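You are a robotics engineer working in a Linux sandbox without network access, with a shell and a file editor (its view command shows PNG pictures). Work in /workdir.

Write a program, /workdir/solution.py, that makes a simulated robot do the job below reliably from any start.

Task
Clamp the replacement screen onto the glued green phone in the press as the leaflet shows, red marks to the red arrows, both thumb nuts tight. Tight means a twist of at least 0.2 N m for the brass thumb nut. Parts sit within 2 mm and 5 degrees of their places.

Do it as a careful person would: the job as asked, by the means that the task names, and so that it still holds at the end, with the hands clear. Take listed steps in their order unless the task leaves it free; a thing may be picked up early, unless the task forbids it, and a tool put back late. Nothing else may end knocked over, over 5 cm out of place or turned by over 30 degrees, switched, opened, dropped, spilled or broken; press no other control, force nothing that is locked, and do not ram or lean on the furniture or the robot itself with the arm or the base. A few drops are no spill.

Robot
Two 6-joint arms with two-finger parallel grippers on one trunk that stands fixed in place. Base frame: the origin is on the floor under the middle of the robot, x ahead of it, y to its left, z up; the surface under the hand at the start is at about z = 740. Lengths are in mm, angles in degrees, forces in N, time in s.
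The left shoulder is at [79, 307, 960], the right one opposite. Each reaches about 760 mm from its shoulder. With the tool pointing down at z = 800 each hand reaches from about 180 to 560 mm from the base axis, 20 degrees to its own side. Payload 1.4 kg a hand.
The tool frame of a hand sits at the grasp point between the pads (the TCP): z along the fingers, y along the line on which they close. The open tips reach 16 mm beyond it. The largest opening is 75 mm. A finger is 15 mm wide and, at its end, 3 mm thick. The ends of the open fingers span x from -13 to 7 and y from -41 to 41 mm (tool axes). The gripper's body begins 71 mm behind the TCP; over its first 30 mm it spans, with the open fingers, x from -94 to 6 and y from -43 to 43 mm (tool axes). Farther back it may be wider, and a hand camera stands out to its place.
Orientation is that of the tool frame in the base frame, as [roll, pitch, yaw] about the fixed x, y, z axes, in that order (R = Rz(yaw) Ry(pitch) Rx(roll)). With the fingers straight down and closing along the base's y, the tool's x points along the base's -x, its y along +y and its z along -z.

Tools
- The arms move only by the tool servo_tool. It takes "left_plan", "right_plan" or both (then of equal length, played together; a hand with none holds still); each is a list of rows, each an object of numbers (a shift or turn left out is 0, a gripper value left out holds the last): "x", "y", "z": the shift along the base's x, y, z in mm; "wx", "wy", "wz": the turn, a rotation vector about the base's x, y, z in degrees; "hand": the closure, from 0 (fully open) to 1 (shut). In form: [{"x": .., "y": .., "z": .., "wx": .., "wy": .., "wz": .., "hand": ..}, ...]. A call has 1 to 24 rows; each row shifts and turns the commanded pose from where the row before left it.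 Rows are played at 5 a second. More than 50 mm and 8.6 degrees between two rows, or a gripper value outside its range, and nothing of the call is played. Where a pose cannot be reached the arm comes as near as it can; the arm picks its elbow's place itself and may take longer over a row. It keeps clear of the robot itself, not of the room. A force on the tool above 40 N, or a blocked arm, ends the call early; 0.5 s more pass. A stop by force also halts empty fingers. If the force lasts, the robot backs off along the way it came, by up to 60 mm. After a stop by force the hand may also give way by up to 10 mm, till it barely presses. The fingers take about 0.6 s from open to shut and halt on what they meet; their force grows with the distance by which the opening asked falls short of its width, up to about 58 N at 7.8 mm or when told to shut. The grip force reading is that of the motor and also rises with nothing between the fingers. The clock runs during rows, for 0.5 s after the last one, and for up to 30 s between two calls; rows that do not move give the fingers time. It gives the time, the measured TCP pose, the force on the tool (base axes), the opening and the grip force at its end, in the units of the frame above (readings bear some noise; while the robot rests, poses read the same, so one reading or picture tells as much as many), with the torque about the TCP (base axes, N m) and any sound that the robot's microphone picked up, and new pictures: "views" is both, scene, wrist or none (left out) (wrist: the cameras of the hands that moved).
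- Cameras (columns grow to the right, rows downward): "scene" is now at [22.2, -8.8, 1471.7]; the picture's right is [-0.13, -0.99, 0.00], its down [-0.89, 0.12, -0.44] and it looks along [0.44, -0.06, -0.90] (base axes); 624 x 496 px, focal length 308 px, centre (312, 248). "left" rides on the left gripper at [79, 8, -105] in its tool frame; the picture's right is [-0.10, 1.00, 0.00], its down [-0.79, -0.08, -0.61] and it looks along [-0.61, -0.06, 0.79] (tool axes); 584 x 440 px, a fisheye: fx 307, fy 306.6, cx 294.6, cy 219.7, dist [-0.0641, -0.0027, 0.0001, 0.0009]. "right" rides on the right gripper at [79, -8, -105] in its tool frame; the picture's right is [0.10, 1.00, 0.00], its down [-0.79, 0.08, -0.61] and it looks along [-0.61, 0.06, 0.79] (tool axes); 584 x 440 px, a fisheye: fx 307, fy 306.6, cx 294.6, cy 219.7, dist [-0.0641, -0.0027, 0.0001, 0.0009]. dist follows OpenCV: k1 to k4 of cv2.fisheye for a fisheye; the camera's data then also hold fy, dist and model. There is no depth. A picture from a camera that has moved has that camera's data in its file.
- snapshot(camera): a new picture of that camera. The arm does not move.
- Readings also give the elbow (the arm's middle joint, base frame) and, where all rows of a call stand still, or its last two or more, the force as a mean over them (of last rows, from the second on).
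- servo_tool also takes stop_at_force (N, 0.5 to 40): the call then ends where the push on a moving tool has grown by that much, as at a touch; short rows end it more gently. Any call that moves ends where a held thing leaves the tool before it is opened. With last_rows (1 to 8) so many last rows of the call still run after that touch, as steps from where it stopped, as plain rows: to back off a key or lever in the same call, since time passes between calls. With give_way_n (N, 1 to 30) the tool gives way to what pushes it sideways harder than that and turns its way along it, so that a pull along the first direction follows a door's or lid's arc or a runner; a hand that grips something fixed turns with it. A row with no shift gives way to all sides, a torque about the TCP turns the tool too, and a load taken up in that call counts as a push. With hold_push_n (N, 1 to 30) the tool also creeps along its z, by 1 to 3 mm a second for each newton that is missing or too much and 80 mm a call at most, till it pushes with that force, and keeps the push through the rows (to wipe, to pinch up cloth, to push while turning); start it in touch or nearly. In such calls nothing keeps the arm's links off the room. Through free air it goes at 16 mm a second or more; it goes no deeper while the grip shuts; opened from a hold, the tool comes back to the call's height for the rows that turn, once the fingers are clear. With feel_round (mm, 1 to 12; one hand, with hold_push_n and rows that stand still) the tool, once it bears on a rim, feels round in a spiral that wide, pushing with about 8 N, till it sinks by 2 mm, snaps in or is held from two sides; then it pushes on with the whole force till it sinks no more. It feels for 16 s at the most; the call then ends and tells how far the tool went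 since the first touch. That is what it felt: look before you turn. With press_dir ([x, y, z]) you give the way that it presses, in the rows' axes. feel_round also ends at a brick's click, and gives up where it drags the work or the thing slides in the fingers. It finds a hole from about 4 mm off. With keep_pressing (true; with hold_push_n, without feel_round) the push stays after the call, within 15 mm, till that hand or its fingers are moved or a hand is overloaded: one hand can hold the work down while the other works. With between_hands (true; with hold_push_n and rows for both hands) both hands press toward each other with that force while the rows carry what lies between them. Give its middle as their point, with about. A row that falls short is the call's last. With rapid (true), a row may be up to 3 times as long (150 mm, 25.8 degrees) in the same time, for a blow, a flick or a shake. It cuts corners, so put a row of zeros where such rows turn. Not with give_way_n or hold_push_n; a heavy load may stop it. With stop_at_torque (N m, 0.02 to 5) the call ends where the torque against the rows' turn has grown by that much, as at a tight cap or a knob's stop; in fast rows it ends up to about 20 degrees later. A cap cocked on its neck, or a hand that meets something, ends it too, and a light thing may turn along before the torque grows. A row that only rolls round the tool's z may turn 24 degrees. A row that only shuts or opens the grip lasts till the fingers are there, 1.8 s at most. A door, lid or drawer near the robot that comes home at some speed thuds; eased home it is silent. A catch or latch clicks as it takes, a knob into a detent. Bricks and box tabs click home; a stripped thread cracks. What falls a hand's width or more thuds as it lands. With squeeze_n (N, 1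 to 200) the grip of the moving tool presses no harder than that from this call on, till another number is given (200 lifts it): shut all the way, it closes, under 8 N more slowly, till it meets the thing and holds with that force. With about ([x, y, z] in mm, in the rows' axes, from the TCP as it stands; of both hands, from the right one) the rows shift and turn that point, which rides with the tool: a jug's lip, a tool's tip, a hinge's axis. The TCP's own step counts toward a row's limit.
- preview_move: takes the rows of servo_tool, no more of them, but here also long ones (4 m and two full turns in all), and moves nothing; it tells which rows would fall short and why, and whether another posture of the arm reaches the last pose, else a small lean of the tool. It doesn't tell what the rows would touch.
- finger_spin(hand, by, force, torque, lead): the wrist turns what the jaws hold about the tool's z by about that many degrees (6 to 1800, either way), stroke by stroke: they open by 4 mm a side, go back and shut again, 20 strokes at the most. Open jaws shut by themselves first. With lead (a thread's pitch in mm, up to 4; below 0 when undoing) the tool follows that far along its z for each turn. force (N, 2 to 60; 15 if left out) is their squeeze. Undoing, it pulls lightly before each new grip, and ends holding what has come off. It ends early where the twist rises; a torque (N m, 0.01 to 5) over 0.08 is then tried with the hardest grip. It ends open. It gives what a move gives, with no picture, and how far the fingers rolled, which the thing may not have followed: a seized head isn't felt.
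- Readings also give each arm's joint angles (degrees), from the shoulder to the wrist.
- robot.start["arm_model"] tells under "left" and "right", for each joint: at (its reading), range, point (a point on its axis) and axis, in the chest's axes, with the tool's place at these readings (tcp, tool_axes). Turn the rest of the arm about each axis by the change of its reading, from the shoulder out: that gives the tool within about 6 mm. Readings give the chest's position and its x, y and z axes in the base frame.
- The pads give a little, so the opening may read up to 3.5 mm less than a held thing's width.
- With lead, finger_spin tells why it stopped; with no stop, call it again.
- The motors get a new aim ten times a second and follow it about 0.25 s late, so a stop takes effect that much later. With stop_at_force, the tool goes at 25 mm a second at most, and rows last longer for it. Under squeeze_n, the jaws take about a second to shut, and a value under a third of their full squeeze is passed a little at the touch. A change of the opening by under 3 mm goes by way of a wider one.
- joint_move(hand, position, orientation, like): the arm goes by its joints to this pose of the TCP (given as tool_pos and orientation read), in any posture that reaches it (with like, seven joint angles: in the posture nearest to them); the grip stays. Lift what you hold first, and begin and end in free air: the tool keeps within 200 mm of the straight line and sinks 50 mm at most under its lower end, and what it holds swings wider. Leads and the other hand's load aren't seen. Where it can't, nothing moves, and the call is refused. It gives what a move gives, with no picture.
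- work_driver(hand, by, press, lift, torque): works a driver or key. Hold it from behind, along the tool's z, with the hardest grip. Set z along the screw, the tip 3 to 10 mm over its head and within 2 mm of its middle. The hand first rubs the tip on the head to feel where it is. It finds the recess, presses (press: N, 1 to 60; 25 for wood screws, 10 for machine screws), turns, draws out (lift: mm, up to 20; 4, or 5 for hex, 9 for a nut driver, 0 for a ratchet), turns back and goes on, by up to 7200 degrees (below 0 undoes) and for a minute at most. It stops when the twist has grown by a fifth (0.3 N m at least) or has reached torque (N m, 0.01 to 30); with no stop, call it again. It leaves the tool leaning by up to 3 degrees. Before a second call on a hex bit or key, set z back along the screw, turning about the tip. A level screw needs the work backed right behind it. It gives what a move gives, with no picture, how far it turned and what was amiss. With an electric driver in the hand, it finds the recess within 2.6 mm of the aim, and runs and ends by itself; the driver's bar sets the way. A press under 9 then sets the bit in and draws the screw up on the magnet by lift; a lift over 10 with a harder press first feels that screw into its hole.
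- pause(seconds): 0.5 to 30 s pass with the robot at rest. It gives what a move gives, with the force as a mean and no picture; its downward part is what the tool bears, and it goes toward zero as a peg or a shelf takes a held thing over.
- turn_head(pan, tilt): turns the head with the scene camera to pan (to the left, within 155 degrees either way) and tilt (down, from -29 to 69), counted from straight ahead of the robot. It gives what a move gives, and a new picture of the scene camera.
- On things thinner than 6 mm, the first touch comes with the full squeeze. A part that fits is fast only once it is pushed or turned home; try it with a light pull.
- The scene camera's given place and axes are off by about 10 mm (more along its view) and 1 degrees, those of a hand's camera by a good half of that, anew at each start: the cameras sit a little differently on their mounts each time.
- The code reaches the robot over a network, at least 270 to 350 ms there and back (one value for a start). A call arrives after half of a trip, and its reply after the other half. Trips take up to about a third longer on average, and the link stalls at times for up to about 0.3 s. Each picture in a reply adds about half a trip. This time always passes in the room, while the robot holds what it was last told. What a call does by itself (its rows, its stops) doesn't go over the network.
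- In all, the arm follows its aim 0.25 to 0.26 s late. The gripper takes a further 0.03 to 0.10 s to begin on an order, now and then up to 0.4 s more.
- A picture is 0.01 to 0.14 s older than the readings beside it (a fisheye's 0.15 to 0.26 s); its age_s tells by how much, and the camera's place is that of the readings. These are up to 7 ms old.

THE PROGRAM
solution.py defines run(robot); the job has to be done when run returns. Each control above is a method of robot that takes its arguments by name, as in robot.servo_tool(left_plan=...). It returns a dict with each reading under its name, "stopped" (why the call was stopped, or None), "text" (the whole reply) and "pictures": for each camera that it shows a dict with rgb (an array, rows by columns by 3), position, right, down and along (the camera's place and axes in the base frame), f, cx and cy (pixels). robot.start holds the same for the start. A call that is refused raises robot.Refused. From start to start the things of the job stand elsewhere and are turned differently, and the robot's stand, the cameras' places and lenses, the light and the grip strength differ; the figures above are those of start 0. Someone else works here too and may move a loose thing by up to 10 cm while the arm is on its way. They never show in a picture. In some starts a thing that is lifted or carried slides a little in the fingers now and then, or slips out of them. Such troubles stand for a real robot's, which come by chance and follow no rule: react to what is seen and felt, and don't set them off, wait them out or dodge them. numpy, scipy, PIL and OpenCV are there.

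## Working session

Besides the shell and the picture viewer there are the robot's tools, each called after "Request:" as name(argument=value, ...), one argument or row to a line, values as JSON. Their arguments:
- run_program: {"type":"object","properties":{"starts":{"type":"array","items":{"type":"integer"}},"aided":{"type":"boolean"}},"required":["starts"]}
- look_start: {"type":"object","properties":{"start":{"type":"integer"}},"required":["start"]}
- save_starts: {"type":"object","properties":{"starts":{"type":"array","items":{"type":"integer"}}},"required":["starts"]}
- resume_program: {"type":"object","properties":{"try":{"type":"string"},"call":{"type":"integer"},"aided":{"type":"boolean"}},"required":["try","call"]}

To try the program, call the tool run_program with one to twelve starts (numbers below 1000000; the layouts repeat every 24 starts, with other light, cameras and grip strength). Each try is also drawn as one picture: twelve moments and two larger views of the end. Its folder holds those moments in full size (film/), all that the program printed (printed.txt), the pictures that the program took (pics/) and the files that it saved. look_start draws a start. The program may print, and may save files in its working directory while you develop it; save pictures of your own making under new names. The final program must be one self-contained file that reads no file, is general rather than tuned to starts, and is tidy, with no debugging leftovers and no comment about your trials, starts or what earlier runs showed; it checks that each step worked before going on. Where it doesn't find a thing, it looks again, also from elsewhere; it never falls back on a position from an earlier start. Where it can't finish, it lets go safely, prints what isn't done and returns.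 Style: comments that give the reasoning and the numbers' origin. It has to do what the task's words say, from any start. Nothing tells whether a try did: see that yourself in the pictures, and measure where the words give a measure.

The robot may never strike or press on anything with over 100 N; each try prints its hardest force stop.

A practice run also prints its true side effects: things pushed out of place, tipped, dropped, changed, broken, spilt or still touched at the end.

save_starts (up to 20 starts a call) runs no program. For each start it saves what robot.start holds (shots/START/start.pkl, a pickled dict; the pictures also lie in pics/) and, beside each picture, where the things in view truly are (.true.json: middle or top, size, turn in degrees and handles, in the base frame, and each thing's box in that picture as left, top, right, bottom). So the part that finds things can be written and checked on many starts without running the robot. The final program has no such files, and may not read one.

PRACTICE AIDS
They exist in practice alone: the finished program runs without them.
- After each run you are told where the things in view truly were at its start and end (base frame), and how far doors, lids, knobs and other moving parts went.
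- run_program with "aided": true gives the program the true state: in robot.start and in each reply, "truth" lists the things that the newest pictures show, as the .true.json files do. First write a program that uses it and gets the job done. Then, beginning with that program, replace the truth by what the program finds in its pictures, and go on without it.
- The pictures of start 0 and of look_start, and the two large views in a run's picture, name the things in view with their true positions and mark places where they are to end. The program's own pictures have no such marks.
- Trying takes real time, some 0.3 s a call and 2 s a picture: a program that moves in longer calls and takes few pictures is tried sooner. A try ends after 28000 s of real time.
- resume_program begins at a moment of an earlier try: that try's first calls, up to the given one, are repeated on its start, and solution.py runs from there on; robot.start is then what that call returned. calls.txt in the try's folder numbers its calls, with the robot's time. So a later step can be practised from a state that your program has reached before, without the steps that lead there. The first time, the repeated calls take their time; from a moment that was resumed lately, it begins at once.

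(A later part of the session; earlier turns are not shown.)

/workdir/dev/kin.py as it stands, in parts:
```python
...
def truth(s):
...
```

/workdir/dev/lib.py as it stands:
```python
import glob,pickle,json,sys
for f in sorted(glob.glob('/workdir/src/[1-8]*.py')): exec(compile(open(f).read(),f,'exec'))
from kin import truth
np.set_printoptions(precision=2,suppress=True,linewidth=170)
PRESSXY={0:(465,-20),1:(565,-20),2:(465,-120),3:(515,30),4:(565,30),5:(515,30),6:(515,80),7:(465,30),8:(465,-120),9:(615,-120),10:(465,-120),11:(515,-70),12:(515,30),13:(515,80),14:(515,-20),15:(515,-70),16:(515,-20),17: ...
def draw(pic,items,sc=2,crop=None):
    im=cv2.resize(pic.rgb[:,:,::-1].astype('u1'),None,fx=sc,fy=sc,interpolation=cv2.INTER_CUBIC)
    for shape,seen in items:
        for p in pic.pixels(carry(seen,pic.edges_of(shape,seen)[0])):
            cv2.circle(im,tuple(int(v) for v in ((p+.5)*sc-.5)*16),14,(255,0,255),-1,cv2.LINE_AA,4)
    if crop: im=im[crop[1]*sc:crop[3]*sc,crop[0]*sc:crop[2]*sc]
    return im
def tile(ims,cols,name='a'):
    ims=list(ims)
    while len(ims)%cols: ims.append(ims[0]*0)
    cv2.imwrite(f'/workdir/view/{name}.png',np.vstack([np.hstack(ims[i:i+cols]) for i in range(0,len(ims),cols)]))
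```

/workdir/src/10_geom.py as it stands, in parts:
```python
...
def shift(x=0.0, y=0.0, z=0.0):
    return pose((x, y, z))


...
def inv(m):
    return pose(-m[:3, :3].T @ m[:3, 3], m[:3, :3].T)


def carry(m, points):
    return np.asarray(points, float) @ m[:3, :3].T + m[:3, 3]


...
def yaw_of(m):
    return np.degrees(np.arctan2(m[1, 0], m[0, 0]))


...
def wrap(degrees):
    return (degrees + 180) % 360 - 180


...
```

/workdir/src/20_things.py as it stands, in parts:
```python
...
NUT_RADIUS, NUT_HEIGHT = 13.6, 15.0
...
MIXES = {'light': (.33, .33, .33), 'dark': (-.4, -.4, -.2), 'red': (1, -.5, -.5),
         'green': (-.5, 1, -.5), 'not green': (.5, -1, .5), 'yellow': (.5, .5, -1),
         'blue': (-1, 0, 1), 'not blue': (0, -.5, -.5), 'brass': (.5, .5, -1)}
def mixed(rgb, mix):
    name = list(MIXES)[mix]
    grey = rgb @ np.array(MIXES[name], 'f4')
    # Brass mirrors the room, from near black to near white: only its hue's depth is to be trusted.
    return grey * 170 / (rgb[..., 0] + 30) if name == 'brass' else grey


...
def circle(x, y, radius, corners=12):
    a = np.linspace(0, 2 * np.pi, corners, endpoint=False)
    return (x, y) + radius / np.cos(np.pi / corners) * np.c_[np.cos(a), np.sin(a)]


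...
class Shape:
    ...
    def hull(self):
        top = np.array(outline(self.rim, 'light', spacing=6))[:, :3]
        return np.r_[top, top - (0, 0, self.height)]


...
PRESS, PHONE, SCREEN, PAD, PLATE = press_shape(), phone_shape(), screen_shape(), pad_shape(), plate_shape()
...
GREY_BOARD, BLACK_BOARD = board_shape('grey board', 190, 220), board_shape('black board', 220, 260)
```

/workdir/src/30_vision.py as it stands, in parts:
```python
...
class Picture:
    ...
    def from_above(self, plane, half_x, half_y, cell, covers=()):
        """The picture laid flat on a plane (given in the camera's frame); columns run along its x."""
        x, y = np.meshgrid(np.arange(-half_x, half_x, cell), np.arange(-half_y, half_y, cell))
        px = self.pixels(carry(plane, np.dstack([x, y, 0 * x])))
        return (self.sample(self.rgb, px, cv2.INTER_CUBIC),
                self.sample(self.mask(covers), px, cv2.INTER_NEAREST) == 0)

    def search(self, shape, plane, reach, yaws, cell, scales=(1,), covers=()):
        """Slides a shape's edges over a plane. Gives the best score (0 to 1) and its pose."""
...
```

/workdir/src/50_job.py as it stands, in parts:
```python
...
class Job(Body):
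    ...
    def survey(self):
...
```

Request:
run_program(
  starts=[24,25,26,27,28,29,30,31,32,33,34,35],
  aided=true,
)

```text
start 24: the program ran to its end; ended at 5 s after 2 calls; force stops 0; side effects: none; picture: runs/016_start24/film.png
truly, at the start (base frame, mm): glued green phone middle [439.0, 298.0, 757.0], turned -120.0 degrees; replacement screen middle [522.0, 250.0, 754.0], turned -120.0 degrees; yellow rubber pad middle [415.0, -297.0, 756.0], turned -68.0 degrees; blue pressure plate middle [496.0, -263.0, 757.0], turned -68.0 degrees; brass thumb nut middle [411.0, -393.0, 753.0], turned 101.0 degrees; brass thumb nut middle [365.0, -57.0, 747.0], turned -20.0 degrees; screen press base middle [465.0, -20.0, 765.0], turned -90.0 degrees; grey screen board middle [479.0, 275.0, 746.0], turned -120.0 degrees; black press board middle [418.0, -295.0, 747.0], turned -68.0 degrees
truly, at the end (base frame, mm): glued green phone middle [439.0, 298.0, 757.0], turned -120.0 degrees; replacement screen middle [522.0, 250.0, 754.0], turned -120.0 degrees; yellow rubber pad middle [415.0, -297.0, 756.0], turned -68.0 degrees; blue pressure plate middle [496.0, -263.0, 757.0], turned -68.0 degrees; brass thumb nut middle [411.0, -393.0, 753.0], turned 101.0 degrees; brass thumb nut middle [365.0, -57.0, 747.0], turned -20.0 degrees; black press board middle [418.0, -295.0, 747.0], turned -68.0 degrees; grey screen board middle [479.0, 275.0, 746.0], turned -120.0 degrees

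start 25: the program ran to its end; ended at 4 s after 2 calls; force stops 0; side effects: none; picture: runs/016_start25/film.png
truly, at the start (base frame, mm): glued green phone middle [486.0, 288.0, 757.0], turned -70.0 degrees; replacement screen middle [576.0, 322.0, 754.0], turned -70.0 degrees; yellow rubber pad middle [572.0, -336.0, 756.0], turned -100.0 degrees; blue pressure plate middle [659.0, -350.0, 757.0], turned -100.0 degrees; brass thumb nut middle [399.0, -197.0, 747.0], turned -81.0 degrees; brass thumb nut middle [382.0, -411.0, 747.0], turned 89.0 degrees; grey screen board middle [529.0, 304.0, 746.0], turned -70.0 degrees; screen press base middle [565.0, -20.0, 765.0], turned -90.0 degrees; black press board middle [576.0, -336.0, 747.0], turned -100.0 degrees
truly, at the end (base frame, mm): glued green phone middle [486.0, 288.0, 757.0], turned -70.0 degrees; replacement screen middle [576.0, 322.0, 754.0], turned -70.0 degrees; yellow rubber pad middle [572.0, -336.0, 756.0], turned -100.0 degrees; blue pressure plate middle [659.0, -350.0, 757.0], turned -100.0 degrees; brass thumb nut middle [399.0, -197.0, 747.0], turned -81.0 degrees; brass thumb nut middle [382.0, -411.0, 747.0], turned 89.0 degrees; grey screen board middle [529.0, 304.0, 746.0], turned -70.0 degrees; black press board middle [576.0, -336.0, 747.0], turned -100.0 degrees

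start 26: the program ran to its end; ended at 4 s after 2 calls; force stops 0; side effects: none; picture: runs/016_start26/film.png
truly, at the start (base frame, mm): glued green phone middle [450.0, 147.0, 757.0], turned -79.0 degrees; replacement screen middle [544.0, 165.0, 754.0], turned -79.0 degrees; yellow rubber pad middle [399.0, -442.0, 756.0], turned -101.0 degrees; blue pressure plate middle [485.0, -459.0, 757.0], turned -101.0 degrees; brass thumb nut middle [369.0, -33.0, 747.0], turned 141.0 degrees; brass thumb nut middle [585.0, -456.0, 747.0], turned -159.0 degrees; black press board middle [403.0, -443.0, 747.0], turned -101.0 degrees; grey screen board middle [495.0, 155.0, 746.0], turned -79.0 degrees
truly, at the end (base frame, mm): glued green phone middle [450.0, 147.0, 757.0], turned -79.0 degrees; replacement screen middle [544.0, 165.0, 754.0], turned -79.0 degrees; yellow rubber pad middle [399.0, -442.0, 756.0], turned -101.0 degrees; blue pressure plate middle [485.0, -459.0, 757.0], turned -101.0 degrees; brass thumb nut middle [369.0, -33.0, 747.0], turned 141.0 degrees; brass thumb nut middle [585.0, -456.0, 747.0], turned -159.0 degrees; black press board middle [403.0, -443.0, 747.0], turned -101.0 degrees; grey screen board middle [495.0, 155.0, 746.0], turned -79.0 degrees; screen press base middle [465.0, -120.0, 765.0], turned -90.0 degrees

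start 27: the program ran to its end; ended at 5 s after 2 calls; force stops 0; side effects: none; picture: runs/016_start27/film.png
truly, at the start (base frame, mm): glued green phone middle [517.0, 293.0, 757.0], turned -72.0 degrees; replacement screen middle [608.0, 323.0, 754.0], turned -72.0 degrees; yellow rubber pad middle [504.0, -297.0, 756.0], turned -78.0 degrees; blue pressure plate middle [590.0, -278.0, 757.0], turned -78.0 degrees; brass thumb nut middle [327.0, 9.0, 747.0], turned 137.0 degrees; brass thumb nut middle [655.0, -24.0, 747.0], turned -43.0 degrees; screen press base middle [515.0, 30.0, 765.0], turned -90.0 degrees; black press board middle [508.0, -296.0, 747.0], turned -78.0 degrees
truly, at the end (base frame, mm): glued green phone middle [517.0, 293.0, 757.0], turned -72.0 degrees; replacement screen middle [608.0, 323.0, 754.0], turned -72.0 degrees; yellow rubber pad middle [504.0, -297.0, 756.0], turned -78.0 degrees; blue pressure plate middle [590.0, -278.0, 757.0], turned -78.0 degrees; brass thumb nut middle [327.0, 9.0, 747.0], turned 137.0 degrees; brass thumb nut middle [655.0, -24.0, 747.0], turned -43.0 degrees; black press board middle [508.0, -296.0, 747.0], turned -78.0 degrees; grey screen board middle [561.0, 308.0, 746.0], turned -72.0 degrees

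start 28: the program ran to its end; ended at 4 s after 2 calls; force stops 0; side effects: none; picture: runs/016_start28/film.png
truly, at the start (base frame, mm): glued green phone middle [446.0, 310.0, 757.0], turned -75.0 degrees; replacement screen middle [539.0, 335.0, 754.0], turned -75.0 degrees; yellow rubber pad middle [489.0, -268.0, 756.0], turned -82.0 degrees; blue pressure plate middle [577.0, -255.0, 757.0], turned -82.0 degrees; brass thumb nut middle [387.0, -101.0, 747.0], turned -45.0 degrees; brass thumb nut middle [445.0, 79.0, 747.0], turned -19.0 degrees; black press board middle [493.0, -267.0, 747.0], turned -82.0 degrees; screen press base middle [565.0, 30.0, 765.0], turned -90.0 degrees; grey screen board middle [490.0, 322.0, 746.0], turned -75.0 degrees
truly, at the end (base frame, mm): glued green phone middle [446.0, 310.0, 757.0], turned -75.0 degrees; replacement screen middle [539.0, 335.0, 754.0], turned -75.0 degrees; yellow rubber pad middle [489.0, -268.0, 756.0], turned -82.0 degrees; blue pressure plate middle [577.0, -255.0, 757.0], turned -82.0 degrees; brass thumb nut middle [387.0, -101.0, 747.0], turned -45.0 degrees; brass thumb nut middle [445.0, 79.0, 747.0], turned -19.0 degrees; grey screen board middle [490.0, 322.0, 746.0], turned -75.0 degrees; black press board middle [493.0, -267.0, 747.0], turned -82.0 degrees

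start 29: the program ran to its end; ended at 5 s after 2 calls; force stops 0; side effects: none; picture: runs/016_start29/film.png
truly, at the start (base frame, mm): glued green phone middle [493.0, 303.0, 757.0], turned -121.0 degrees; replacement screen middle [575.0, 253.0, 754.0], turned -121.0 degrees; yellow rubber pad middle [536.0, -227.0, 756.0], turned -84.0 degrees; blue pressure plate middle [624.0, -219.0, 757.0], turned -84.0 degrees; brass thumb nut middle [364.0, -331.0, 747.0], turned -52.0 degrees; brass thumb nut middle [367.0, -156.0, 747.0], turned 17.0 degrees; screen press base middle [515.0, 30.0, 765.0], turned -90.0 degrees; black press board middle [540.0, -227.0, 747.0], turned -84.0 degrees; grey screen board middle [533.0, 279.0, 746.0], turned -121.0 degrees
truly, at the end (base frame, mm): glued green phone middle [493.0, 303.0, 757.0], turned -121.0 degrees; replacement screen middle [575.0, 253.0, 754.0], turned -121.0 degrees; yellow rubber pad middle [536.0, -227.0, 756.0], turned -84.0 degrees; blue pressure plate middle [624.0, -219.0, 757.0], turned -84.0 degrees; brass thumb nut middle [364.0, -331.0, 747.0], turned -52.0 degrees; brass thumb nut middle [367.0, -156.0, 747.0], turned 17.0 degrees; grey screen board middle [533.0, 279.0, 746.0], turned -121.0 degrees; black press board middle [540.0, -227.0, 747.0], turned -84.0 degrees

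start 30: the program ran to its end; ended at 4 s after 2 calls; force stops 0; side effects: none; picture: runs/016_start30/film.png
truly, at the start (base frame, mm): glued green phone middle [376.0, 351.0, 757.0], turned -86.0 degrees; replacement screen middle [472.0, 357.0, 754.0], turned -86.0 degrees; yellow rubber pad middle [549.0, -232.0, 756.0], turned -87.0 degrees; blue pressure plate middle [636.0, -227.0, 757.0], turned -87.0 degrees; brass thumb nut middle [616.0, 117.0, 747.0], turned -88.0 degrees; brass thumb nut middle [399.0, 80.0, 747.0], turned 22.0 degrees; grey screen board middle [422.0, 354.0, 746.0], turned -86.0 degrees; screen press base middle [515.0, 80.0, 765.0], turned -90.0 degrees; black press board middle [553.0, -232.0, 747.0], turned -87.0 degrees
truly, at the end (base frame, mm): glued green phone middle [376.0, 351.0, 757.0], turned -86.0 degrees; replacement screen middle [472.0, 357.0, 754.0], turned -86.0 degrees; yellow rubber pad middle [549.0, -232.0, 756.0], turned -87.0 degrees; blue pressure plate middle [636.0, -227.0, 757.0], turned -87.0 degrees; brass thumb nut middle [616.0, 117.0, 747.0], turned -88.0 degrees; brass thumb nut middle [399.0, 80.0, 747.0], turned 22.0 degrees; grey screen board middle [422.0, 354.0, 746.0], turned -86.0 degrees; black press board middle [553.0, -232.0, 747.0], turned -87.0 degrees

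start 31: the program ran to its end; ended at 4 s after 2 calls; force stops 0; side effects: none; picture: runs/016_start31/film.png
truly, at the start (base frame, mm): glued green phone middle [398.0, 274.0, 757.0], turned -83.0 degrees; replacement screen middle [493.0, 286.0, 754.0], turned -83.0 degrees; yellow rubber pad middle [378.0, -193.0, 756.0], turned -89.0 degrees; blue pressure plate middle [466.0, -192.0, 757.0], turned -89.0 degrees; brass thumb nut middle [319.0, 104.0, 747.0], turned -78.0 degrees; brass thumb nut middle [545.0, -358.0, 747.0], turned 98.0 degrees; grey screen board middle [443.0, 279.0, 746.0], turned -83.0 degrees; screen press base middle [465.0, 30.0, 765.0], turned -90.0 degrees; black press board middle [382.0, -193.0, 747.0], turned -89.0 degrees
truly, at the end (base frame, mm): glued green phone middle [398.0, 274.0, 757.0], turned -83.0 degrees; replacement screen middle [493.0, 286.0, 754.0], turned -83.0 degrees; yellow rubber pad middle [378.0, -193.0, 756.0], turned -89.0 degrees; blue pressure plate middle [466.0, -192.0, 757.0], turned -89.0 degrees; brass thumb nut middle [319.0, 104.0, 747.0], turned -78.0 degrees; brass thumb nut middle [545.0, -358.0, 747.0], turned 98.0 degrees; grey screen board middle [443.0, 279.0, 746.0], turned -83.0 degrees; black press board middle [382.0, -193.0, 747.0], turned -89.0 degrees

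start 32: the program ran to its end; ended at 4 s after 2 calls; force stops 0; side effects: none; picture: runs/016_start32/film.png
truly, at the start (base frame, mm): glued green phone middle [461.0, 229.0, 757.0], turned -125.0 degrees; replacement screen middle [539.0, 173.0, 754.0], turned -125.0 degrees; yellow rubber pad middle [450.0, -442.0, 756.0], turned -82.0 degrees; blue pressure plate middle [538.0, -430.0, 757.0], turned -82.0 degrees; brass thumb nut middle [335.0, -89.0, 747.0], turned -75.0 degrees; brass thumb nut middle [632.0, -384.0, 747.0], turned -91.0 degrees; black press board middle [454.0, -441.0, 747.0], turned -82.0 degrees; grey screen board middle [498.0, 202.0, 746.0], turned -125.0 degrees
truly, at the end (base frame, mm): glued green phone middle [461.0, 229.0, 757.0], turned -125.0 degrees; replacement screen middle [539.0, 173.0, 754.0], turned -125.0 degrees; yellow rubber pad middle [450.0, -442.0, 756.0], turned -82.0 degrees; blue pressure plate middle [538.0, -430.0, 757.0], turned -82.0 degrees; brass thumb nut middle [335.0, -89.0, 747.0], turned -75.0 degrees; brass thumb nut middle [632.0, -384.0, 747.0], turned -91.0 degrees; black press board middle [454.0, -441.0, 747.0], turned -82.0 degrees; grey screen board middle [498.0, 202.0, 746.0], turned -125.0 degrees

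start 33: the program ran to its end; ended at 5 s after 2 calls; force stops 0; side effects: none; picture: runs/016_start33/film.png
truly, at the start (base frame, mm): glued green phone middle [501.0, 179.0, 757.0], turned -68.0 degrees; replacement screen middle [590.0, 214.0, 754.0], turned -68.0 degrees; yellow rubber pad middle [569.0, -376.0, 756.0], turned -97.0 degrees; blue pressure plate middle [657.0, -386.0, 757.0], turned -97.0 degrees; brass thumb nut middle [459.0, -157.0, 747.0], turned 43.0 degrees; brass thumb nut middle [529.0, -463.0, 753.0], turned -40.0 degrees; grey screen board middle [544.0, 196.0, 746.0], turned -68.0 degrees; screen press base middle [615.0, -120.0, 765.0], turned -90.0 degrees
truly, at the end (base frame, mm): glued green phone middle [501.0, 179.0, 757.0], turned -68.0 degrees; replacement screen middle [590.0, 214.0, 754.0], turned -68.0 degrees; yellow rubber pad middle [569.0, -376.0, 756.0], turned -97.0 degrees; blue pressure plate middle [657.0, -386.0, 757.0], turned -97.0 degrees; brass thumb nut middle [459.0, -157.0, 747.0], turned 43.0 degrees; brass thumb nut middle [529.0, -463.0, 753.0], turned -40.0 degrees; black press board middle [573.0, -376.0, 747.0], turned -97.0 degrees; grey screen board middle [544.0, 196.0, 746.0], turned -68.0 degrees

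start 34: the program ran to its end; ended at 5 s after 2 calls; force stops 0; side effects: none; picture: runs/016_start34/film.png
truly, at the start (base frame, mm): glued green phone middle [435.0, 142.0, 757.0], turned -86.0 degrees; replacement screen middle [531.0, 149.0, 754.0], turned -86.0 degrees; yellow rubber pad middle [429.0, -425.0, 756.0], turned -90.0 degrees; blue pressure plate middle [517.0, -425.0, 757.0], turned -90.0 degrees; brass thumb nut middle [266.0, -356.0, 747.0], turned 10.0 degrees; brass thumb nut middle [755.0, -369.0, 747.0], turned 40.0 degrees; screen press base middle [465.0, -120.0, 765.0], turned -90.0 degrees; black press board middle [433.0, -425.0, 747.0], turned -90.0 degrees; grey screen board middle [481.0, 145.0, 746.0], turned -86.0 degrees
truly, at the end (base frame, mm): glued green phone middle [435.0, 142.0, 757.0], turned -86.0 degrees; replacement screen middle [531.0, 149.0, 754.0], turned -86.0 degrees; yellow rubber pad middle [429.0, -425.0, 756.0], turned -90.0 degrees; blue pressure plate middle [517.0, -425.0, 757.0], turned -90.0 degrees; brass thumb nut middle [266.0, -356.0, 747.0], turned 10.0 degrees; brass thumb nut middle [755.0, -369.0, 747.0], turned 40.0 degrees; black press board middle [433.0, -425.0, 747.0], turned -90.0 degrees; grey screen board middle [481.0, 145.0, 746.0], turned -86.0 degrees; screen press base middle [465.0, -120.0, 765.0], turned -90.0 degrees

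start 35: the program ran to its end; ended at 5 s after 2 calls; force stops 0; side effects: none; picture: runs/016_start35/film.png
truly, at the start (base frame, mm): glued green phone middle [373.0, 252.0, 757.0], turned -93.0 degrees; replacement screen middle [469.0, 247.0, 754.0], turned -93.0 degrees; yellow rubber pad middle [441.0, -392.0, 756.0], turned -86.0 degrees; blue pressure plate middle [529.0, -386.0, 757.0], turned -86.0 degrees; brass thumb nut middle [359.0, -115.0, 747.0], turned -97.0 degrees; brass thumb nut middle [711.0, -318.0, 747.0], turned -79.0 degrees; grey screen board middle [419.0, 250.0, 746.0], turned -93.0 degrees; screen press base middle [515.0, -70.0, 765.0], turned -90.0 degrees; black press board middle [445.0, -392.0, 747.0], turned -86.0 degrees; press leaflet middle [733.0, -24.0, 873.0], turned -87.0 degrees
truly, at the end (base frame, mm): glued green phone middle [373.0, 252.0, 757.0], turned -93.0 degrees; replacement screen middle [469.0, 247.0, 754.0], turned -93.0 degrees; yellow rubber pad middle [441.0, -392.0, 756.0], turned -86.0 degrees; blue pressure plate middle [529.0, -386.0, 757.0], turned -86.0 degrees; brass thumb nut middle [359.0, -115.0, 747.0], turned -97.0 degrees; brass thumb nut middle [711.0, -318.0, 747.0], turned -79.0 degrees; black press board middle [445.0, -392.0, 747.0], turned -86.0 degrees; grey screen board middle [419.0, 250.0, 746.0], turned -93.0 degrees
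```

Request:
run_program(
  starts=[36,37,38,39,40,41,42,43,44,45,46,47],
  aided=true,
)

```text
start 36: the program ran to its end; ended at 4 s after 2 calls; force stops 0; side effects: none; picture: runs/017_start36/film.png
truly, at the start (base frame, mm): glued green phone middle [513.0, 319.0, 757.0], turned -125.0 degrees; replacement screen middle [591.0, 263.0, 754.0], turned -125.0 degrees; yellow rubber pad middle [450.0, -256.0, 756.0], turned -89.0 degrees; blue pressure plate middle [538.0, -254.0, 757.0], turned -89.0 degrees; brass thumb nut middle [651.0, -134.0, 747.0], turned 48.0 degrees; brass thumb nut middle [391.0, -109.0, 747.0], turned -13.0 degrees; screen press base middle [515.0, 30.0, 765.0], turned -90.0 degrees; grey screen board middle [550.0, 292.0, 746.0], turned -125.0 degrees; black press board middle [454.0, -256.0, 747.0], turned -89.0 degrees
truly, at the end (base frame, mm): glued green phone middle [513.0, 319.0, 757.0], turned -125.0 degrees; replacement screen middle [591.0, 263.0, 754.0], turned -125.0 degrees; yellow rubber pad middle [450.0, -256.0, 756.0], turned -89.0 degrees; blue pressure plate middle [538.0, -254.0, 757.0], turned -89.0 degrees; brass thumb nut middle [651.0, -134.0, 747.0], turned 48.0 degrees; brass thumb nut middle [391.0, -109.0, 747.0], turned -13.0 degrees; black press board middle [454.0, -256.0, 747.0], turned -89.0 degrees; grey screen board middle [550.0, 292.0, 746.0], turned -125.0 degrees

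start 37: the program ran to its end; ended at 4 s after 2 calls; force stops 0; side effects: none; picture: runs/017_start37/film.png
truly, at the start (base frame, mm): glued green phone middle [476.0, 347.0, 757.0], turned -80.0 degrees; replacement screen middle [571.0, 364.0, 754.0], turned -80.0 degrees; yellow rubber pad middle [444.0, -248.0, 756.0], turned -81.0 degrees; blue pressure plate middle [531.0, -234.0, 757.0], turned -81.0 degrees; brass thumb nut middle [544.0, -59.0, 747.0], turned -108.0 degrees; brass thumb nut middle [342.0, -53.0, 747.0], turned 155.0 degrees; screen press base middle [515.0, 80.0, 765.0], turned -90.0 degrees; grey screen board middle [521.0, 355.0, 746.0], turned -80.0 degrees; black press board middle [448.0, -248.0, 747.0], turned -81.0 degrees
truly, at the end (base frame, mm): glued green phone middle [476.0, 347.0, 757.0], turned -80.0 degrees; replacement screen middle [571.0, 364.0, 754.0], turned -80.0 degrees; yellow rubber pad middle [444.0, -248.0, 756.0], turned -81.0 degrees; blue pressure plate middle [531.0, -234.0, 757.0], turned -81.0 degrees; brass thumb nut middle [544.0, -59.0, 747.0], turned -108.0 degrees; brass thumb nut middle [342.0, -53.0, 747.0], turned 155.0 degrees; grey screen board middle [521.0, 355.0, 746.0], turned -80.0 degrees; black press board middle [448.0, -248.0, 747.0], turned -81.0 degrees

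start 38: the program ran to its end; ended at 4 s after 2 calls; force stops 0; side effects: none; picture: runs/017_start38/film.png
truly, at the start (base frame, mm): glued green phone middle [444.0, 286.0, 757.0], turned -110.0 degrees; replacement screen middle [534.0, 252.0, 754.0], turned -110.0 degrees; yellow rubber pad middle [525.0, -329.0, 756.0], turned -99.0 degrees; blue pressure plate middle [612.0, -343.0, 757.0], turned -99.0 degrees; brass thumb nut middle [347.0, -83.0, 747.0], turned 46.0 degrees; brass thumb nut middle [340.0, -234.0, 747.0], turned 178.0 degrees; grey screen board middle [487.0, 270.0, 746.0], turned -110.0 degrees; black press board middle [529.0, -329.0, 747.0], turned -99.0 degrees
truly, at the end (base frame, mm): glued green phone middle [444.0, 286.0, 757.0], turned -110.0 degrees; replacement screen middle [534.0, 252.0, 754.0], turned -110.0 degrees; yellow rubber pad middle [525.0, -329.0, 756.0], turned -99.0 degrees; blue pressure plate middle [612.0, -343.0, 757.0], turned -99.0 degrees; brass thumb nut middle [347.0, -83.0, 747.0], turned 46.0 degrees; brass thumb nut middle [340.0, -234.0, 747.0], turned 178.0 degrees; grey screen board middle [487.0, 270.0, 746.0], turned -110.0 degrees; black press board middle [529.0, -329.0, 747.0], turned -99.0 degrees

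start 39: the program ran to its end; ended at 5 s after 2 calls; force stops 0; side effects: none; picture: runs/017_start39/film.png
truly, at the start (base frame, mm): glued green phone middle [416.0, 218.0, 757.0], turned -106.0 degrees; replacement screen middle [509.0, 193.0, 754.0], turned -106.0 degrees; yellow rubber pad middle [548.0, -384.0, 756.0], turned -91.0 degrees; blue pressure plate middle [636.0, -385.0, 757.0], turned -91.0 degrees; brass thumb nut middle [358.0, -401.0, 747.0], turned 26.0 degrees; brass thumb nut middle [506.0, -236.0, 747.0], turned 19.0 degrees; grey screen board middle [461.0, 206.0, 746.0], turned -106.0 degrees; screen press base middle [515.0, -70.0, 765.0], turned -90.0 degrees
truly, at the end (base frame, mm): glued green phone middle [416.0, 218.0, 757.0], turned -106.0 degrees; replacement screen middle [509.0, 193.0, 754.0], turned -106.0 degrees; yellow rubber pad middle [548.0, -384.0, 756.0], turned -91.0 degrees; blue pressure plate middle [636.0, -385.0, 757.0], turned -91.0 degrees; brass thumb nut middle [358.0, -401.0, 747.0], turned 26.0 degrees; brass thumb nut middle [506.0, -236.0, 747.0], turned 19.0 degrees; black press board middle [552.0, -384.0, 747.0], turned -91.0 degrees; grey screen board middle [461.0, 206.0, 746.0], turned -106.0 degrees

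start 40: the program ran to its end; ended at 5 s after 2 calls; force stops 0; side effects: none; picture: runs/017_start40/film.png
truly, at the start (base frame, mm): glued green phone middle [492.0, 300.0, 757.0], turned -102.0 degrees; replacement screen middle [586.0, 280.0, 754.0], turned -102.0 degrees; yellow rubber pad middle [479.0, -279.0, 756.0], turned -94.0 degrees; blue pressure plate middle [567.0, -285.0, 757.0], turned -94.0 degrees; brass thumb nut middle [609.0, -111.0, 747.0], turned 39.0 degrees; brass thumb nut middle [370.0, -231.0, 753.0], turned -138.0 degrees; screen press base middle [515.0, -20.0, 765.0], turned -90.0 degrees; black press board middle [483.0, -279.0, 747.0], turned -94.0 degrees; grey screen board middle [537.0, 290.0, 746.0], turned -102.0 degrees
truly, at the end (base frame, mm): glued green phone middle [492.0, 300.0, 757.0], turned -102.0 degrees; replacement screen middle [586.0, 280.0, 754.0], turned -102.0 degrees; yellow rubber pad middle [479.0, -279.0, 756.0], turned -94.0 degrees; blue pressure plate middle [567.0, -285.0, 757.0], turned -94.0 degrees; brass thumb nut middle [609.0, -111.0, 747.0], turned 39.0 degrees; brass thumb nut middle [370.0, -231.0, 753.0], turned -138.0 degrees; black press board middle [483.0, -279.0, 747.0], turned -94.0 degrees; grey screen board middle [537.0, 290.0, 746.0], turned -102.0 degrees

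start 41: the program ran to its end; ended at 4 s after 2 calls; force stops 0; side effects: none; picture: runs/017_start41/film.png
truly, at the start (base frame, mm): glued green phone middle [486.0, 142.0, 757.0], turned -72.0 degrees; replacement screen middle [577.0, 172.0, 754.0], turned -72.0 degrees; yellow rubber pad middle [449.0, -444.0, 756.0], turned -95.0 degrees; blue pressure plate middle [537.0, -452.0, 757.0], turned -95.0 degrees; brass thumb nut middle [613.0, -158.0, 747.0], turned 8.0 degrees; brass thumb nut middle [342.0, -368.0, 753.0], turned -157.0 degrees; screen press base middle [515.0, -120.0, 765.0], turned -90.0 degrees; grey screen board middle [529.0, 157.0, 746.0], turned -72.0 degrees; black press board middle [453.0, -445.0, 747.0], turned -95.0 degrees
truly, at the end (base frame, mm): glued green phone middle [486.0, 142.0, 757.0], turned -72.0 degrees; replacement screen middle [577.0, 172.0, 754.0], turned -72.0 degrees; yellow rubber pad middle [449.0, -444.0, 756.0], turned -95.0 degrees; blue pressure plate middle [537.0, -452.0, 757.0], turned -95.0 degrees; brass thumb nut middle [613.0, -158.0, 747.0], turned 8.0 degrees; brass thumb nut middle [342.0, -368.0, 753.0], turned -157.0 degrees; black press board middle [453.0, -445.0, 747.0], turned -95.0 degrees; grey screen board middle [529.0, 157.0, 746.0], turned -72.0 degrees

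start 42: the program ran to its end; ended at 4 s after 2 calls; force stops 0; side effects: none; picture: runs/017_start42/film.png
truly, at the start (base frame, mm): glued green phone middle [478.0, 251.0, 757.0], turned -58.0 degrees; replacement screen middle [559.0, 303.0, 754.0], turned -58.0 degrees; yellow rubber pad middle [526.0, -327.0, 756.0], turned -113.0 degrees; blue pressure plate middle [606.0, -362.0, 757.0], turned -113.0 degrees; brass thumb nut middle [424.0, -95.0, 747.0], turned 79.0 degrees; brass thumb nut middle [459.0, -404.0, 753.0], turned 148.0 degrees; screen press base middle [515.0, -20.0, 765.0], turned -90.0 degrees; grey screen board middle [517.0, 276.0, 746.0], turned -58.0 degrees; black press board middle [529.0, -329.0, 747.0], turned -113.0 degrees
truly, at the end (base frame, mm): glued green phone middle [478.0, 251.0, 757.0], turned -58.0 degrees; replacement screen middle [559.0, 303.0, 754.0], turned -58.0 degrees; yellow rubber pad middle [526.0, -327.0, 756.0], turned -113.0 degrees; blue pressure plate middle [606.0, -362.0, 757.0], turned -113.0 degrees; brass thumb nut middle [424.0, -95.0, 747.0], turned 79.0 degrees; brass thumb nut middle [459.0, -404.0, 753.0], turned 148.0 degrees; black press board middle [529.0, -329.0, 747.0], turned -113.0 degrees; grey screen board middle [517.0, 276.0, 746.0], turned -58.0 degrees

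start 43: the program ran to its end; ended at 5 s after 2 calls; force stops 0; side effects: none; picture: runs/017_start43/film.png
truly, at the start (base frame, mm): glued green phone middle [407.0, 257.0, 757.0], turned -69.0 degrees; replacement screen middle [497.0, 291.0, 754.0], turned -69.0 degrees; yellow rubber pad middle [447.0, -283.0, 756.0], turned -87.0 degrees; blue pressure plate middle [535.0, -279.0, 757.0], turned -87.0 degrees; brass thumb nut middle [441.0, -123.0, 747.0], turned 120.0 degrees; brass thumb nut middle [565.0, -103.0, 747.0], turned 38.0 degrees; grey screen board middle [450.0, 274.0, 746.0], turned -69.0 degrees; screen press base middle [515.0, 30.0, 765.0], turned -90.0 degrees; black press board middle [451.0, -283.0, 747.0], turned -87.0 degrees
truly, at the end (base frame, mm): glued green phone middle [407.0, 257.0, 757.0], turned -69.0 degrees; replacement screen middle [497.0, 291.0, 754.0], turned -69.0 degrees; yellow rubber pad middle [447.0, -283.0, 756.0], turned -87.0 degrees; blue pressure plate middle [535.0, -279.0, 757.0], turned -87.0 degrees; brass thumb nut middle [441.0, -123.0, 747.0], turned 120.0 degrees; brass thumb nut middle [565.0, -103.0, 747.0], turned 38.0 degrees; black press board middle [451.0, -283.0, 747.0], turned -87.0 degrees; grey screen board middle [450.0, 274.0, 746.0], turned -69.0 degrees

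start 44: the program ran to its end; ended at 5 s after 2 calls; force stops 0; side effects: none; picture: runs/017_start44/film.png
truly, at the start (base frame, mm): glued green phone middle [414.0, 343.0, 757.0], turned -71.0 degrees; replacement screen middle [505.0, 375.0, 754.0], turned -71.0 degrees; yellow rubber pad middle [501.0, -292.0, 756.0], turned -90.0 degrees; blue pressure plate middle [589.0, -292.0, 757.0], turned -90.0 degrees; brass thumb nut middle [388.0, -66.0, 747.0], turned -107.0 degrees; brass thumb nut middle [618.0, -118.0, 747.0], turned 145.0 degrees; screen press base middle [515.0, 30.0, 765.0], turned -90.0 degrees; grey screen board middle [458.0, 358.0, 746.0], turned -71.0 degrees; black press board middle [505.0, -292.0, 747.0], turned -90.0 degrees
truly, at the end (base frame, mm): glued green phone middle [414.0, 343.0, 757.0], turned -71.0 degrees; replacement screen middle [505.0, 375.0, 754.0], turned -71.0 degrees; yellow rubber pad middle [501.0, -292.0, 756.0], turned -90.0 degrees; blue pressure plate middle [589.0, -292.0, 757.0], turned -90.0 degrees; brass thumb nut middle [388.0, -66.0, 747.0], turned -107.0 degrees; brass thumb nut middle [618.0, -118.0, 747.0], turned 145.0 degrees; grey screen board middle [458.0, 358.0, 746.0], turned -71.0 degrees; black press board middle [505.0, -292.0, 747.0], turned -90.0 degrees

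start 45: the program ran to its end; ended at 5 s after 2 calls; force stops 0; side effects: none; picture: runs/017_start45/film.png
truly, at the start (base frame, mm): glued green phone middle [424.0, 230.0, 757.0], turned -77.0 degrees; replacement screen middle [518.0, 251.0, 754.0], turned -77.0 degrees; yellow rubber pad middle [473.0, -413.0, 756.0], turned -90.0 degrees; blue pressure plate middle [561.0, -414.0, 757.0], turned -90.0 degrees; brass thumb nut middle [424.0, -309.0, 753.0], turned -21.0 degrees; brass thumb nut middle [584.0, -259.0, 747.0], turned -77.0 degrees; screen press base middle [515.0, -70.0, 765.0], turned -90.0 degrees; grey screen board middle [469.0, 240.0, 746.0], turned -77.0 degrees; black press board middle [477.0, -413.0, 747.0], turned -90.0 degrees
truly, at the end (base frame, mm): glued green phone middle [424.0, 230.0, 757.0], turned -77.0 degrees; replacement screen middle [518.0, 251.0, 754.0], turned -77.0 degrees; yellow rubber pad middle [473.0, -413.0, 756.0], turned -90.0 degrees; blue pressure plate middle [561.0, -414.0, 757.0], turned -90.0 degrees; brass thumb nut middle [424.0, -309.0, 753.0], turned -21.0 degrees; brass thumb nut middle [584.0, -259.0, 747.0], turned -77.0 degrees; black press board middle [477.0, -413.0, 747.0], turned -90.0 degrees; grey screen board middle [469.0, 240.0, 746.0], turned -77.0 degrees

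start 46: the program ran to its end; ended at 4 s after 2 calls; force stops 0; side effects: none; picture: runs/017_start46/film.png
truly, at the start (base frame, mm): glued green phone middle [508.0, 224.0, 757.0], turned -54.0 degrees; replacement screen middle [586.0, 280.0, 754.0], turned -54.0 degrees; yellow rubber pad middle [481.0, -397.0, 756.0], turned -76.0 degrees; blue pressure plate middle [566.0, -375.0, 757.0], turned -76.0 degrees; brass thumb nut middle [351.0, -155.0, 747.0], turned 156.0 degrees; brass thumb nut middle [380.0, -214.0, 747.0], turned 150.0 degrees; grey screen board middle [546.0, 251.0, 746.0], turned -54.0 degrees; black press board middle [485.0, -396.0, 747.0], turned -76.0 degrees
truly, at the end (base frame, mm): glued green phone middle [508.0, 224.0, 757.0], turned -54.0 degrees; replacement screen middle [586.0, 280.0, 754.0], turned -54.0 degrees; yellow rubber pad middle [481.0, -397.0, 756.0], turned -76.0 degrees; blue pressure plate middle [566.0, -375.0, 757.0], turned -76.0 degrees; brass thumb nut middle [351.0, -155.0, 747.0], turned 156.0 degrees; brass thumb nut middle [380.0, -214.0, 747.0], turned 150.0 degrees; black press board middle [485.0, -396.0, 747.0], turned -76.0 degrees; grey screen board middle [546.0, 251.0, 746.0], turned -54.0 degrees

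start 47: the program ran to its end; ended at 4 s after 2 calls; force stops 0; side effects: none; picture: runs/017_start47/film.png
truly, at the start (base frame, mm): glued green phone middle [482.0, 300.0, 757.0], turned -77.0 degrees; replacement screen middle [575.0, 322.0, 754.0], turned -77.0 degrees; yellow rubber pad middle [534.0, -311.0, 756.0], turned -97.0 degrees; blue pressure plate middle [622.0, -322.0, 757.0], turned -97.0 degrees; brass thumb nut middle [376.0, 46.0, 747.0], turned 161.0 degrees; brass thumb nut middle [401.0, -122.0, 747.0], turned 78.0 degrees; screen press base middle [565.0, 30.0, 765.0], turned -90.0 degrees; grey screen board middle [527.0, 311.0, 746.0], turned -77.0 degrees; black press board middle [538.0, -312.0, 747.0], turned -97.0 degrees
truly, at the end (base frame, mm): glued green phone middle [482.0, 300.0, 757.0], turned -77.0 degrees; replacement screen middle [575.0, 322.0, 754.0], turned -77.0 degrees; yellow rubber pad middle [534.0, -311.0, 756.0], turned -97.0 degrees; blue pressure plate middle [622.0, -322.0, 757.0], turned -97.0 degrees; brass thumb nut middle [376.0, 46.0, 747.0], turned 161.0 degrees; brass thumb nut middle [401.0, -122.0, 747.0], turned 78.0 degrees; grey screen board middle [527.0, 311.0, 746.0], turned -77.0 degrees; black press board middle [538.0, -312.0, 747.0], turned -97.0 degrees
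```

```bash
cd /workdir && cat > dev/a17.py <<'EOF'
import sys;sys.path.insert(0,'dev')
from lib import *
import time
ims=[];ALL={}
for s in range(24,48):
    r=pickle.load(open(glob.glob(f'runs/01[67]_start{s}/survey.pkl')[0],'rb'));p=Picture(r['pictures']['scene']);T=truth(s-24);out=[];P={};t0=time.time()
    for sh,k,h in ((PRESS,'press',755),(GREY_BOARD,'grey',746),(BLACK_BOARD,'black',746),(PHONE,'phone',760),(SCREEN,'screen',755),(PAD,'pad',759),(PLATE,'plate',761)):
        sc,seen=p.search(sh,inv(p.camera)@shift(500,0,h),(260,600),np.arange(-180,180,5),2.5);w=p.camera@seen;P[k]=w
        c=T[k]['centre'][:2] if k in T else PRESSXY[s-24];yw=T[k]['yaw'] if k in T else -90
        out.append('%s %.2f %3d %3d %4d'%(k[:2],sc,*(w[:2,3]-c),wrap(yaw_of(w)-yw)))
    print(s,' | '.join(out),round(time.time()-t0));ALL[s]=P
pickle.dump(ALL,open('dev/surveys.pkl','wb'))
EOF
python3 dev/a17.py
```

```text
24 pr 0.53   7  37    0 | gr 0.83  -1  55    0 | bl 0.75  -2  27    3 | ph 0.37  -1  47    0 | sc 0.85   3  50    0 | pa 0.98   2  26    3 | pl 0.94   6  27    3 7
25 pr 0.70  -2 -10    0 | gr 0.98  -6 -11    0 | bl 0.99  -8 -11    0 | ph 0.42  -6 -10    0 | sc 0.94  -6  -9    0 | pa 0.99  -7 -11    0 | pl 0.92  -9 -12    0 6
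26 pr 0.66  15   5    0 | gr 0.89  12  10   -1 | bl 0.90   7   7    1 | ph 0.43  15   8   -1 | sc 0.93  16  12   -1 | pa 0.98   8   4    1 | pl 0.95  10   3    1 7
27 pr 0.71  17 -22    0 | gr 0.85  14 -24    2 | bl 0.78   7 -26   -2 | ph 0.38  15 -23    2 | sc 0.94  17 -20    2 | pa 0.98  13 -28   -2 | pl 0.89  15 -28   -2 7
28 pr 0.68   4   7    0 | gr 0.98   0   5    0 | bl 0.98   4  12    2 | ph 0.42   1   4    0 | sc 0.91   0   7    0 | pa 0.98   5  13    2 | pl 0.93   5  12    2 6
29 pr 0.69  -7   5    0 | gr 0.94  -7   1    1 | bl 0.97 -14   9   -1 | ph 0.43  -5   0    1 | sc 0.93  -7   2    1 | pa 0.99 -13   9   -1 | pl 0.87 -16  11   -1 6
30 pr 0.69   7  22    0 | gr 0.93   0  23    1 | bl 0.97   2  24    2 | ph 0.41   3  23   -4 | sc 0.92   2  27    1 | pa 0.99   3  22    2 | pl 0.91   3  24    2 6
31 pr 0.58  17 -14    0 | gr 0.76 -70 -489  -97 | bl 0.85  24 -17   -1 | ph 0.44   9 -11    3 | sc 0.93  12  -7    3 | pa 0.99  18 -22   -1 | pl 0.92  20 -23   -1 7
32 pr 0.53  85 -12    0 | gr 0.80  29   5    0 | bl 0.69  36 -16   -3 | ph 0.38  26  -1    0 | sc 0.93  31   0    0 | pa 0.98  30 -23    2 | pl 0.84  34 -22    2 6
33 pr 0.64  14 -17    0 | gr 0.92  15 -11   -2 | bl 0.68  -1 -14   -3 | ph 0.43  16  -9   -2 | sc 0.92  19  -9   -2 | pa 0.98   2 -19   -3 | pl 0.90   2 -24   -3 6
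34 pr 0.54  32   0    0 | gr 0.82  29   7    1 | bl 0.82  44   0    0 | ph 0.44  20   5    1 | sc 0.92  21  10    1 | pa 0.99  36  -5    0 | pl 0.92  40  -5    0 7
35 pr 0.67  20 -10    0 | gr 0.83   8  -7   -2 | bl 0.85   9 -13    1 | ph 0.46  11  -8    3 | sc 0.87  10  -5   -2 | pa 0.99  16 -15    1 | pl 0.96  18 -16    1 7
36 pr 0.69  -7  -2    0 | gr 0.99 -15  -2    0 | bl 0.95  -9  -1   -1 | ph 0.42 -13  -1    0 | sc 0.95 -13   0    0 | pa 0.99  -5  -4   -1 | pl 0.95  -5  -3   -1 7
37 pr 0.62  -5   5    0 | gr 0.86  -8   7    0 | bl 0.94 -13   0    1 | ph 0.41  -6   9    0 | sc 0.91  -2  11    0 | pa 0.99 -12  -1    1 | pl 0.95 -11   0    1 6
38 pr 0.68  14   2    0 | gr 0.95   7   4    0 | bl 0.91  10   0   -1 | ph 0.42   8   6    0 | sc 0.93  10   7    0 | pa 0.98  14   0   -1 | pl 0.89  15  -1   -1 6
39 pr 0.59   4   0    0 | gr 0.87   1   6    1 | bl 0.97  -4   0    1 | ph 0.45   3   6    1 | sc 0.91   5   9    1 | pa 0.99  -3   0    1 | pl 0.88  -3  -2    1 6
40 pr 0.72   7  -4    0 | gr 0.84   5  -8    2 | bl 0.99  -1  -1   -1 | ph 0.44   8  -4    2 | sc 0.93   9  -3    2 | pa 0.99   0  -1   -1 | pl 0.96   0  -2   -1 7
41 pr 0.71 -10   0    0 | gr 0.95  -9  -4   -3 | bl 0.94 -18  10    0 | ph 0.43  -8  -2   -3 | sc 0.93  -7  -2    2 | pa 0.99 -16   6    0 | pl 0.90 -17   4    0 6
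42 pr 0.57  29  -4    0 | gr 0.74  17   1    3 | bl 0.86  38 -18   -2 | ph 0.37  21  -1   -2 | sc 0.90  23   2    3 | pa 0.98  28 -17   -2 | pl 0.89  33 -20   -2 7
43 pr 0.70  24 -17    0 | gr 0.95  25 -16   -1 | bl 0.91  11 -19   -3 | ph 0.49  25 -14   -1 | sc 0.93  25 -13   -1 | pa 0.99  17 -19   -3 | pl 0.93  19 -23   -3 6
44 pr 0.69  -2 -10    0 | gr 0.97  -4 -16    1 | bl 0.99  -5  -8    0 | ph 0.42  -4 -13    1 | sc 0.95  -5 -15    1 | pa 0.99  -6  -8    0 | pl 0.96  -4 -10    0 6
45 pr 0.67   9  22    0 | gr 0.97   0  22    2 | bl 0.97  12  25    0 | ph 0.41   3  19    2 | sc 0.93   1  26    2 | pa 0.98  14  23    0 | pl 0.94  13  26    0 6
46 pr 0.68 -22  -7    0 | gr 0.98 -23 -13   -1 | bl 0.94 -27   1    1 | ph 0.39 -20 -11   -1 | sc 0.93 -23 -14   -1 | pa 0.98 -26   0    1 | pl 0.92 -28  -2    1 6
47 pr 0.68  -5 -12    0 | gr 0.96 -12 -13    2 | bl 0.96  -7 -10    2 | ph 0.48  -6 -12    2 | sc 0.94 -10 -12    2 | pa 0.99  -6 -11    2 | pl 0.93  -7 -10    2 6
```

```bash
cd /workdir && sed -i 's/8:(465,-120)/8:(515,-120)/' dev/lib.py && cat > dev/a18.py <<'EOF'
import sys;sys.path.insert(0,'dev')
from lib import *
ALL=pickle.load(open('dev/surveys.pkl','rb'))
def brass_spots(self,plane,reach,covers=()):
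    cell=2
    image,visible=self.from_above(plane,*reach,cell,covers)
    brass=mixed(image,list(MIXES).index('brass'))
    inside=cv2.GaussianBlur(brass,(0,0),6/cell)
    soft=cv2.GaussianBlur(brass,(0,0),3/cell)
    ring=np.sort([np.roll(soft,np.round(d/cell).astype(int),(0,1)) for d in circle(0,0,NUT_RADIUS+11)],0)[-2]
    score=(inside-ring)*visible
    peaks=np.argwhere((score==cv2.dilate(score,np.ones((13,13))))&(score>4))
    return sorted([(score[r,c],plane@shift(*(np.array([c,r])*cell-reach))) for r,c in peaks],key=lambda p:-p[0])
for s in range(24,48):
    r=pickle.load(open(glob.glob(f'runs/01[67]_start{s}/survey.pkl')[0],'rb'));p=Picture(r['pictures']['scene']);T=truth(s-24);P=ALL[s]
    off=P['pad'][:2,3]-T['pad']['centre'][:2]
    cov=[carry(inv(p.camera)@P[k],sh.hull()) for k,sh in (('phone',PHONE),('pad',PAD))]
    out=[]
    for sc,seen in brass_spots(p,inv(p.camera)@shift(500,0,751),(320,700),cov)[:5]:
        w=(p.camera@seen)[:2,3]-off;d=min(np.hypot(*(w-n['centre'][:2])) for n in T['nut'])
        out.append('%3d %s'%(sc,'ok(%d)'%d if d<25 else str(w.round())))
    print(s,' | '.join(out))
EOF
python3 dev/a18.py
```

```text
24  50 ok(10) |  37 [ 417. -659.] |  37 [740. 589.] |  32 [736. 649.] |  29 [538. 327.]
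25  52 ok(0) |  48 ok(1) |  35 [ 409. -668.] |  28 [549. 370.] |  22 [799. 220.]
26  52 ok(5) |  30 [744. 526.] |  28 [530. 220.] |  27 [768. 154.] |  23 [744. 480.]
27  44 ok(7) |  41 ok(4) |  33 [ 394. -672.] |  24 [783. 604.] |  23 [580. 374.]
28  37 [ 422. -655.] |  32 [508. 377.] |  32 ok(4) |  19 [ 512. -713.] |  18 [406. 629.]
29  52 ok(7) |  47 ok(5) |  37 [ 409. -628.] |  33 [ 481. -690.] |  25 [597. 299.]
30  50 ok(2) |  37 [ 419. -630.] |  33 ok(0) |  32 [457. 416.] |  21 [393. 676.]
31  54 ok(10) |  49 ok(12) |  33 [466. 350.] |  28 [718. 672.] |  26 [774. 168.]
32  56 ok(14) |  50 ok(10) |  26 [558. 249.] |  14 [ 788. -193.] |  14 [788. 165.]
33  45 ok(9) |  30 [578. 270.] |  19 ok(7) |  17 [ 346. -508.] |  13 [ 414. -640.]
34  46 ok(4) |  45 ok(12) |  28 [712. 463.] |  27 [710. 539.] |  27 [752. 113.]
35  46 ok(4) |  45 ok(6) |  30 [456. 313.] |  28 [704. 151.] |  26 [744.  69.]
36  45 ok(4) |  38 [ 411. -662.] |  26 ok(4) |  25 [605. 320.] |  24 [767. 606.]
37  53 ok(6) |  49 ok(3) |  30 [558. 428.] |  29 [796. 676.] |  21 [414. 672.]
38  52 ok(3) |  48 ok(4) |  37 [ 413. -665.] |  30 [537. 317.] |  29 [ 487. -661.]
39  51 ok(3) |  47 ok(2) |  34 [ 223. -699.] |  31 [521. 257.] |  14 [ 489. -699.]
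40  59 ok(8) |  53 ok(3) |  47 [790. 549.] |  36 [786. 599.] |  36 [ 410. -665.]
41  52 ok(6) |  50 ok(7) |  40 [790. 429.] |  29 [558. 209.] |  25 [784.   7.]
42  59 ok(8) |  42 [ 415. -672.] |  39 [ 483. -670.] |  35 [517. 360.] |  20 ok(9)
43  49 ok(5) |  39 [ 406. -660.] |  31 [476. 340.] |  26 ok(3) |  24 [704. 252.]
44  48 ok(2) |  35 [ 414. -631.] |  30 [776. 595.] |  29 ok(2) |  25 [ 252. -687.]
45  53 ok(4) |  48 ok(3) |  30 [761. 575.] |  30 [480. 301.] |  29 [ 274. -703.]
46  38 ok(6) |  38 ok(5) |  37 [ 244. -690.] |  33 [776. 528.] |  30 [782. 477.]
47  44 [ 422. -652.] |  43 ok(2) |  32 ok(0) |  32 [546. 369.] |  22 [410. 641.]
```

```bash
cd /workdir && cat > dev/a19.py <<'EOF'
import sys;sys.path.insert(0,'dev')
from lib import *
ALL=pickle.load(open('dev/surveys.pkl','rb'));ims=[]
for s in range(24,48):
    r=pickle.load(open(glob.glob(f'runs/01[67]_start{s}/survey.pkl')[0],'rb'));p=Picture(r['pictures']['scene']);T=truth(s-24);P=ALL[s]
    off=P['pad'][:2,3]-T['pad']['centre'][:2]
    for n in T['nut']:
        im,_=p.from_above(inv(p.camera)@shift(*(off+n['centre'][:2]),751),50,50,1);im=np.ascontiguousarray(np.clip(im,0,255).astype('u1')[::-1,::-1,::-1].transpose(1,0,2));cv2.putText(im,str(s),(1,11),0,.4,(255,0,0));ims.append(im)
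tile(ims,12)
EOF
python3 dev/a19.py
```

```text
(no output)
```

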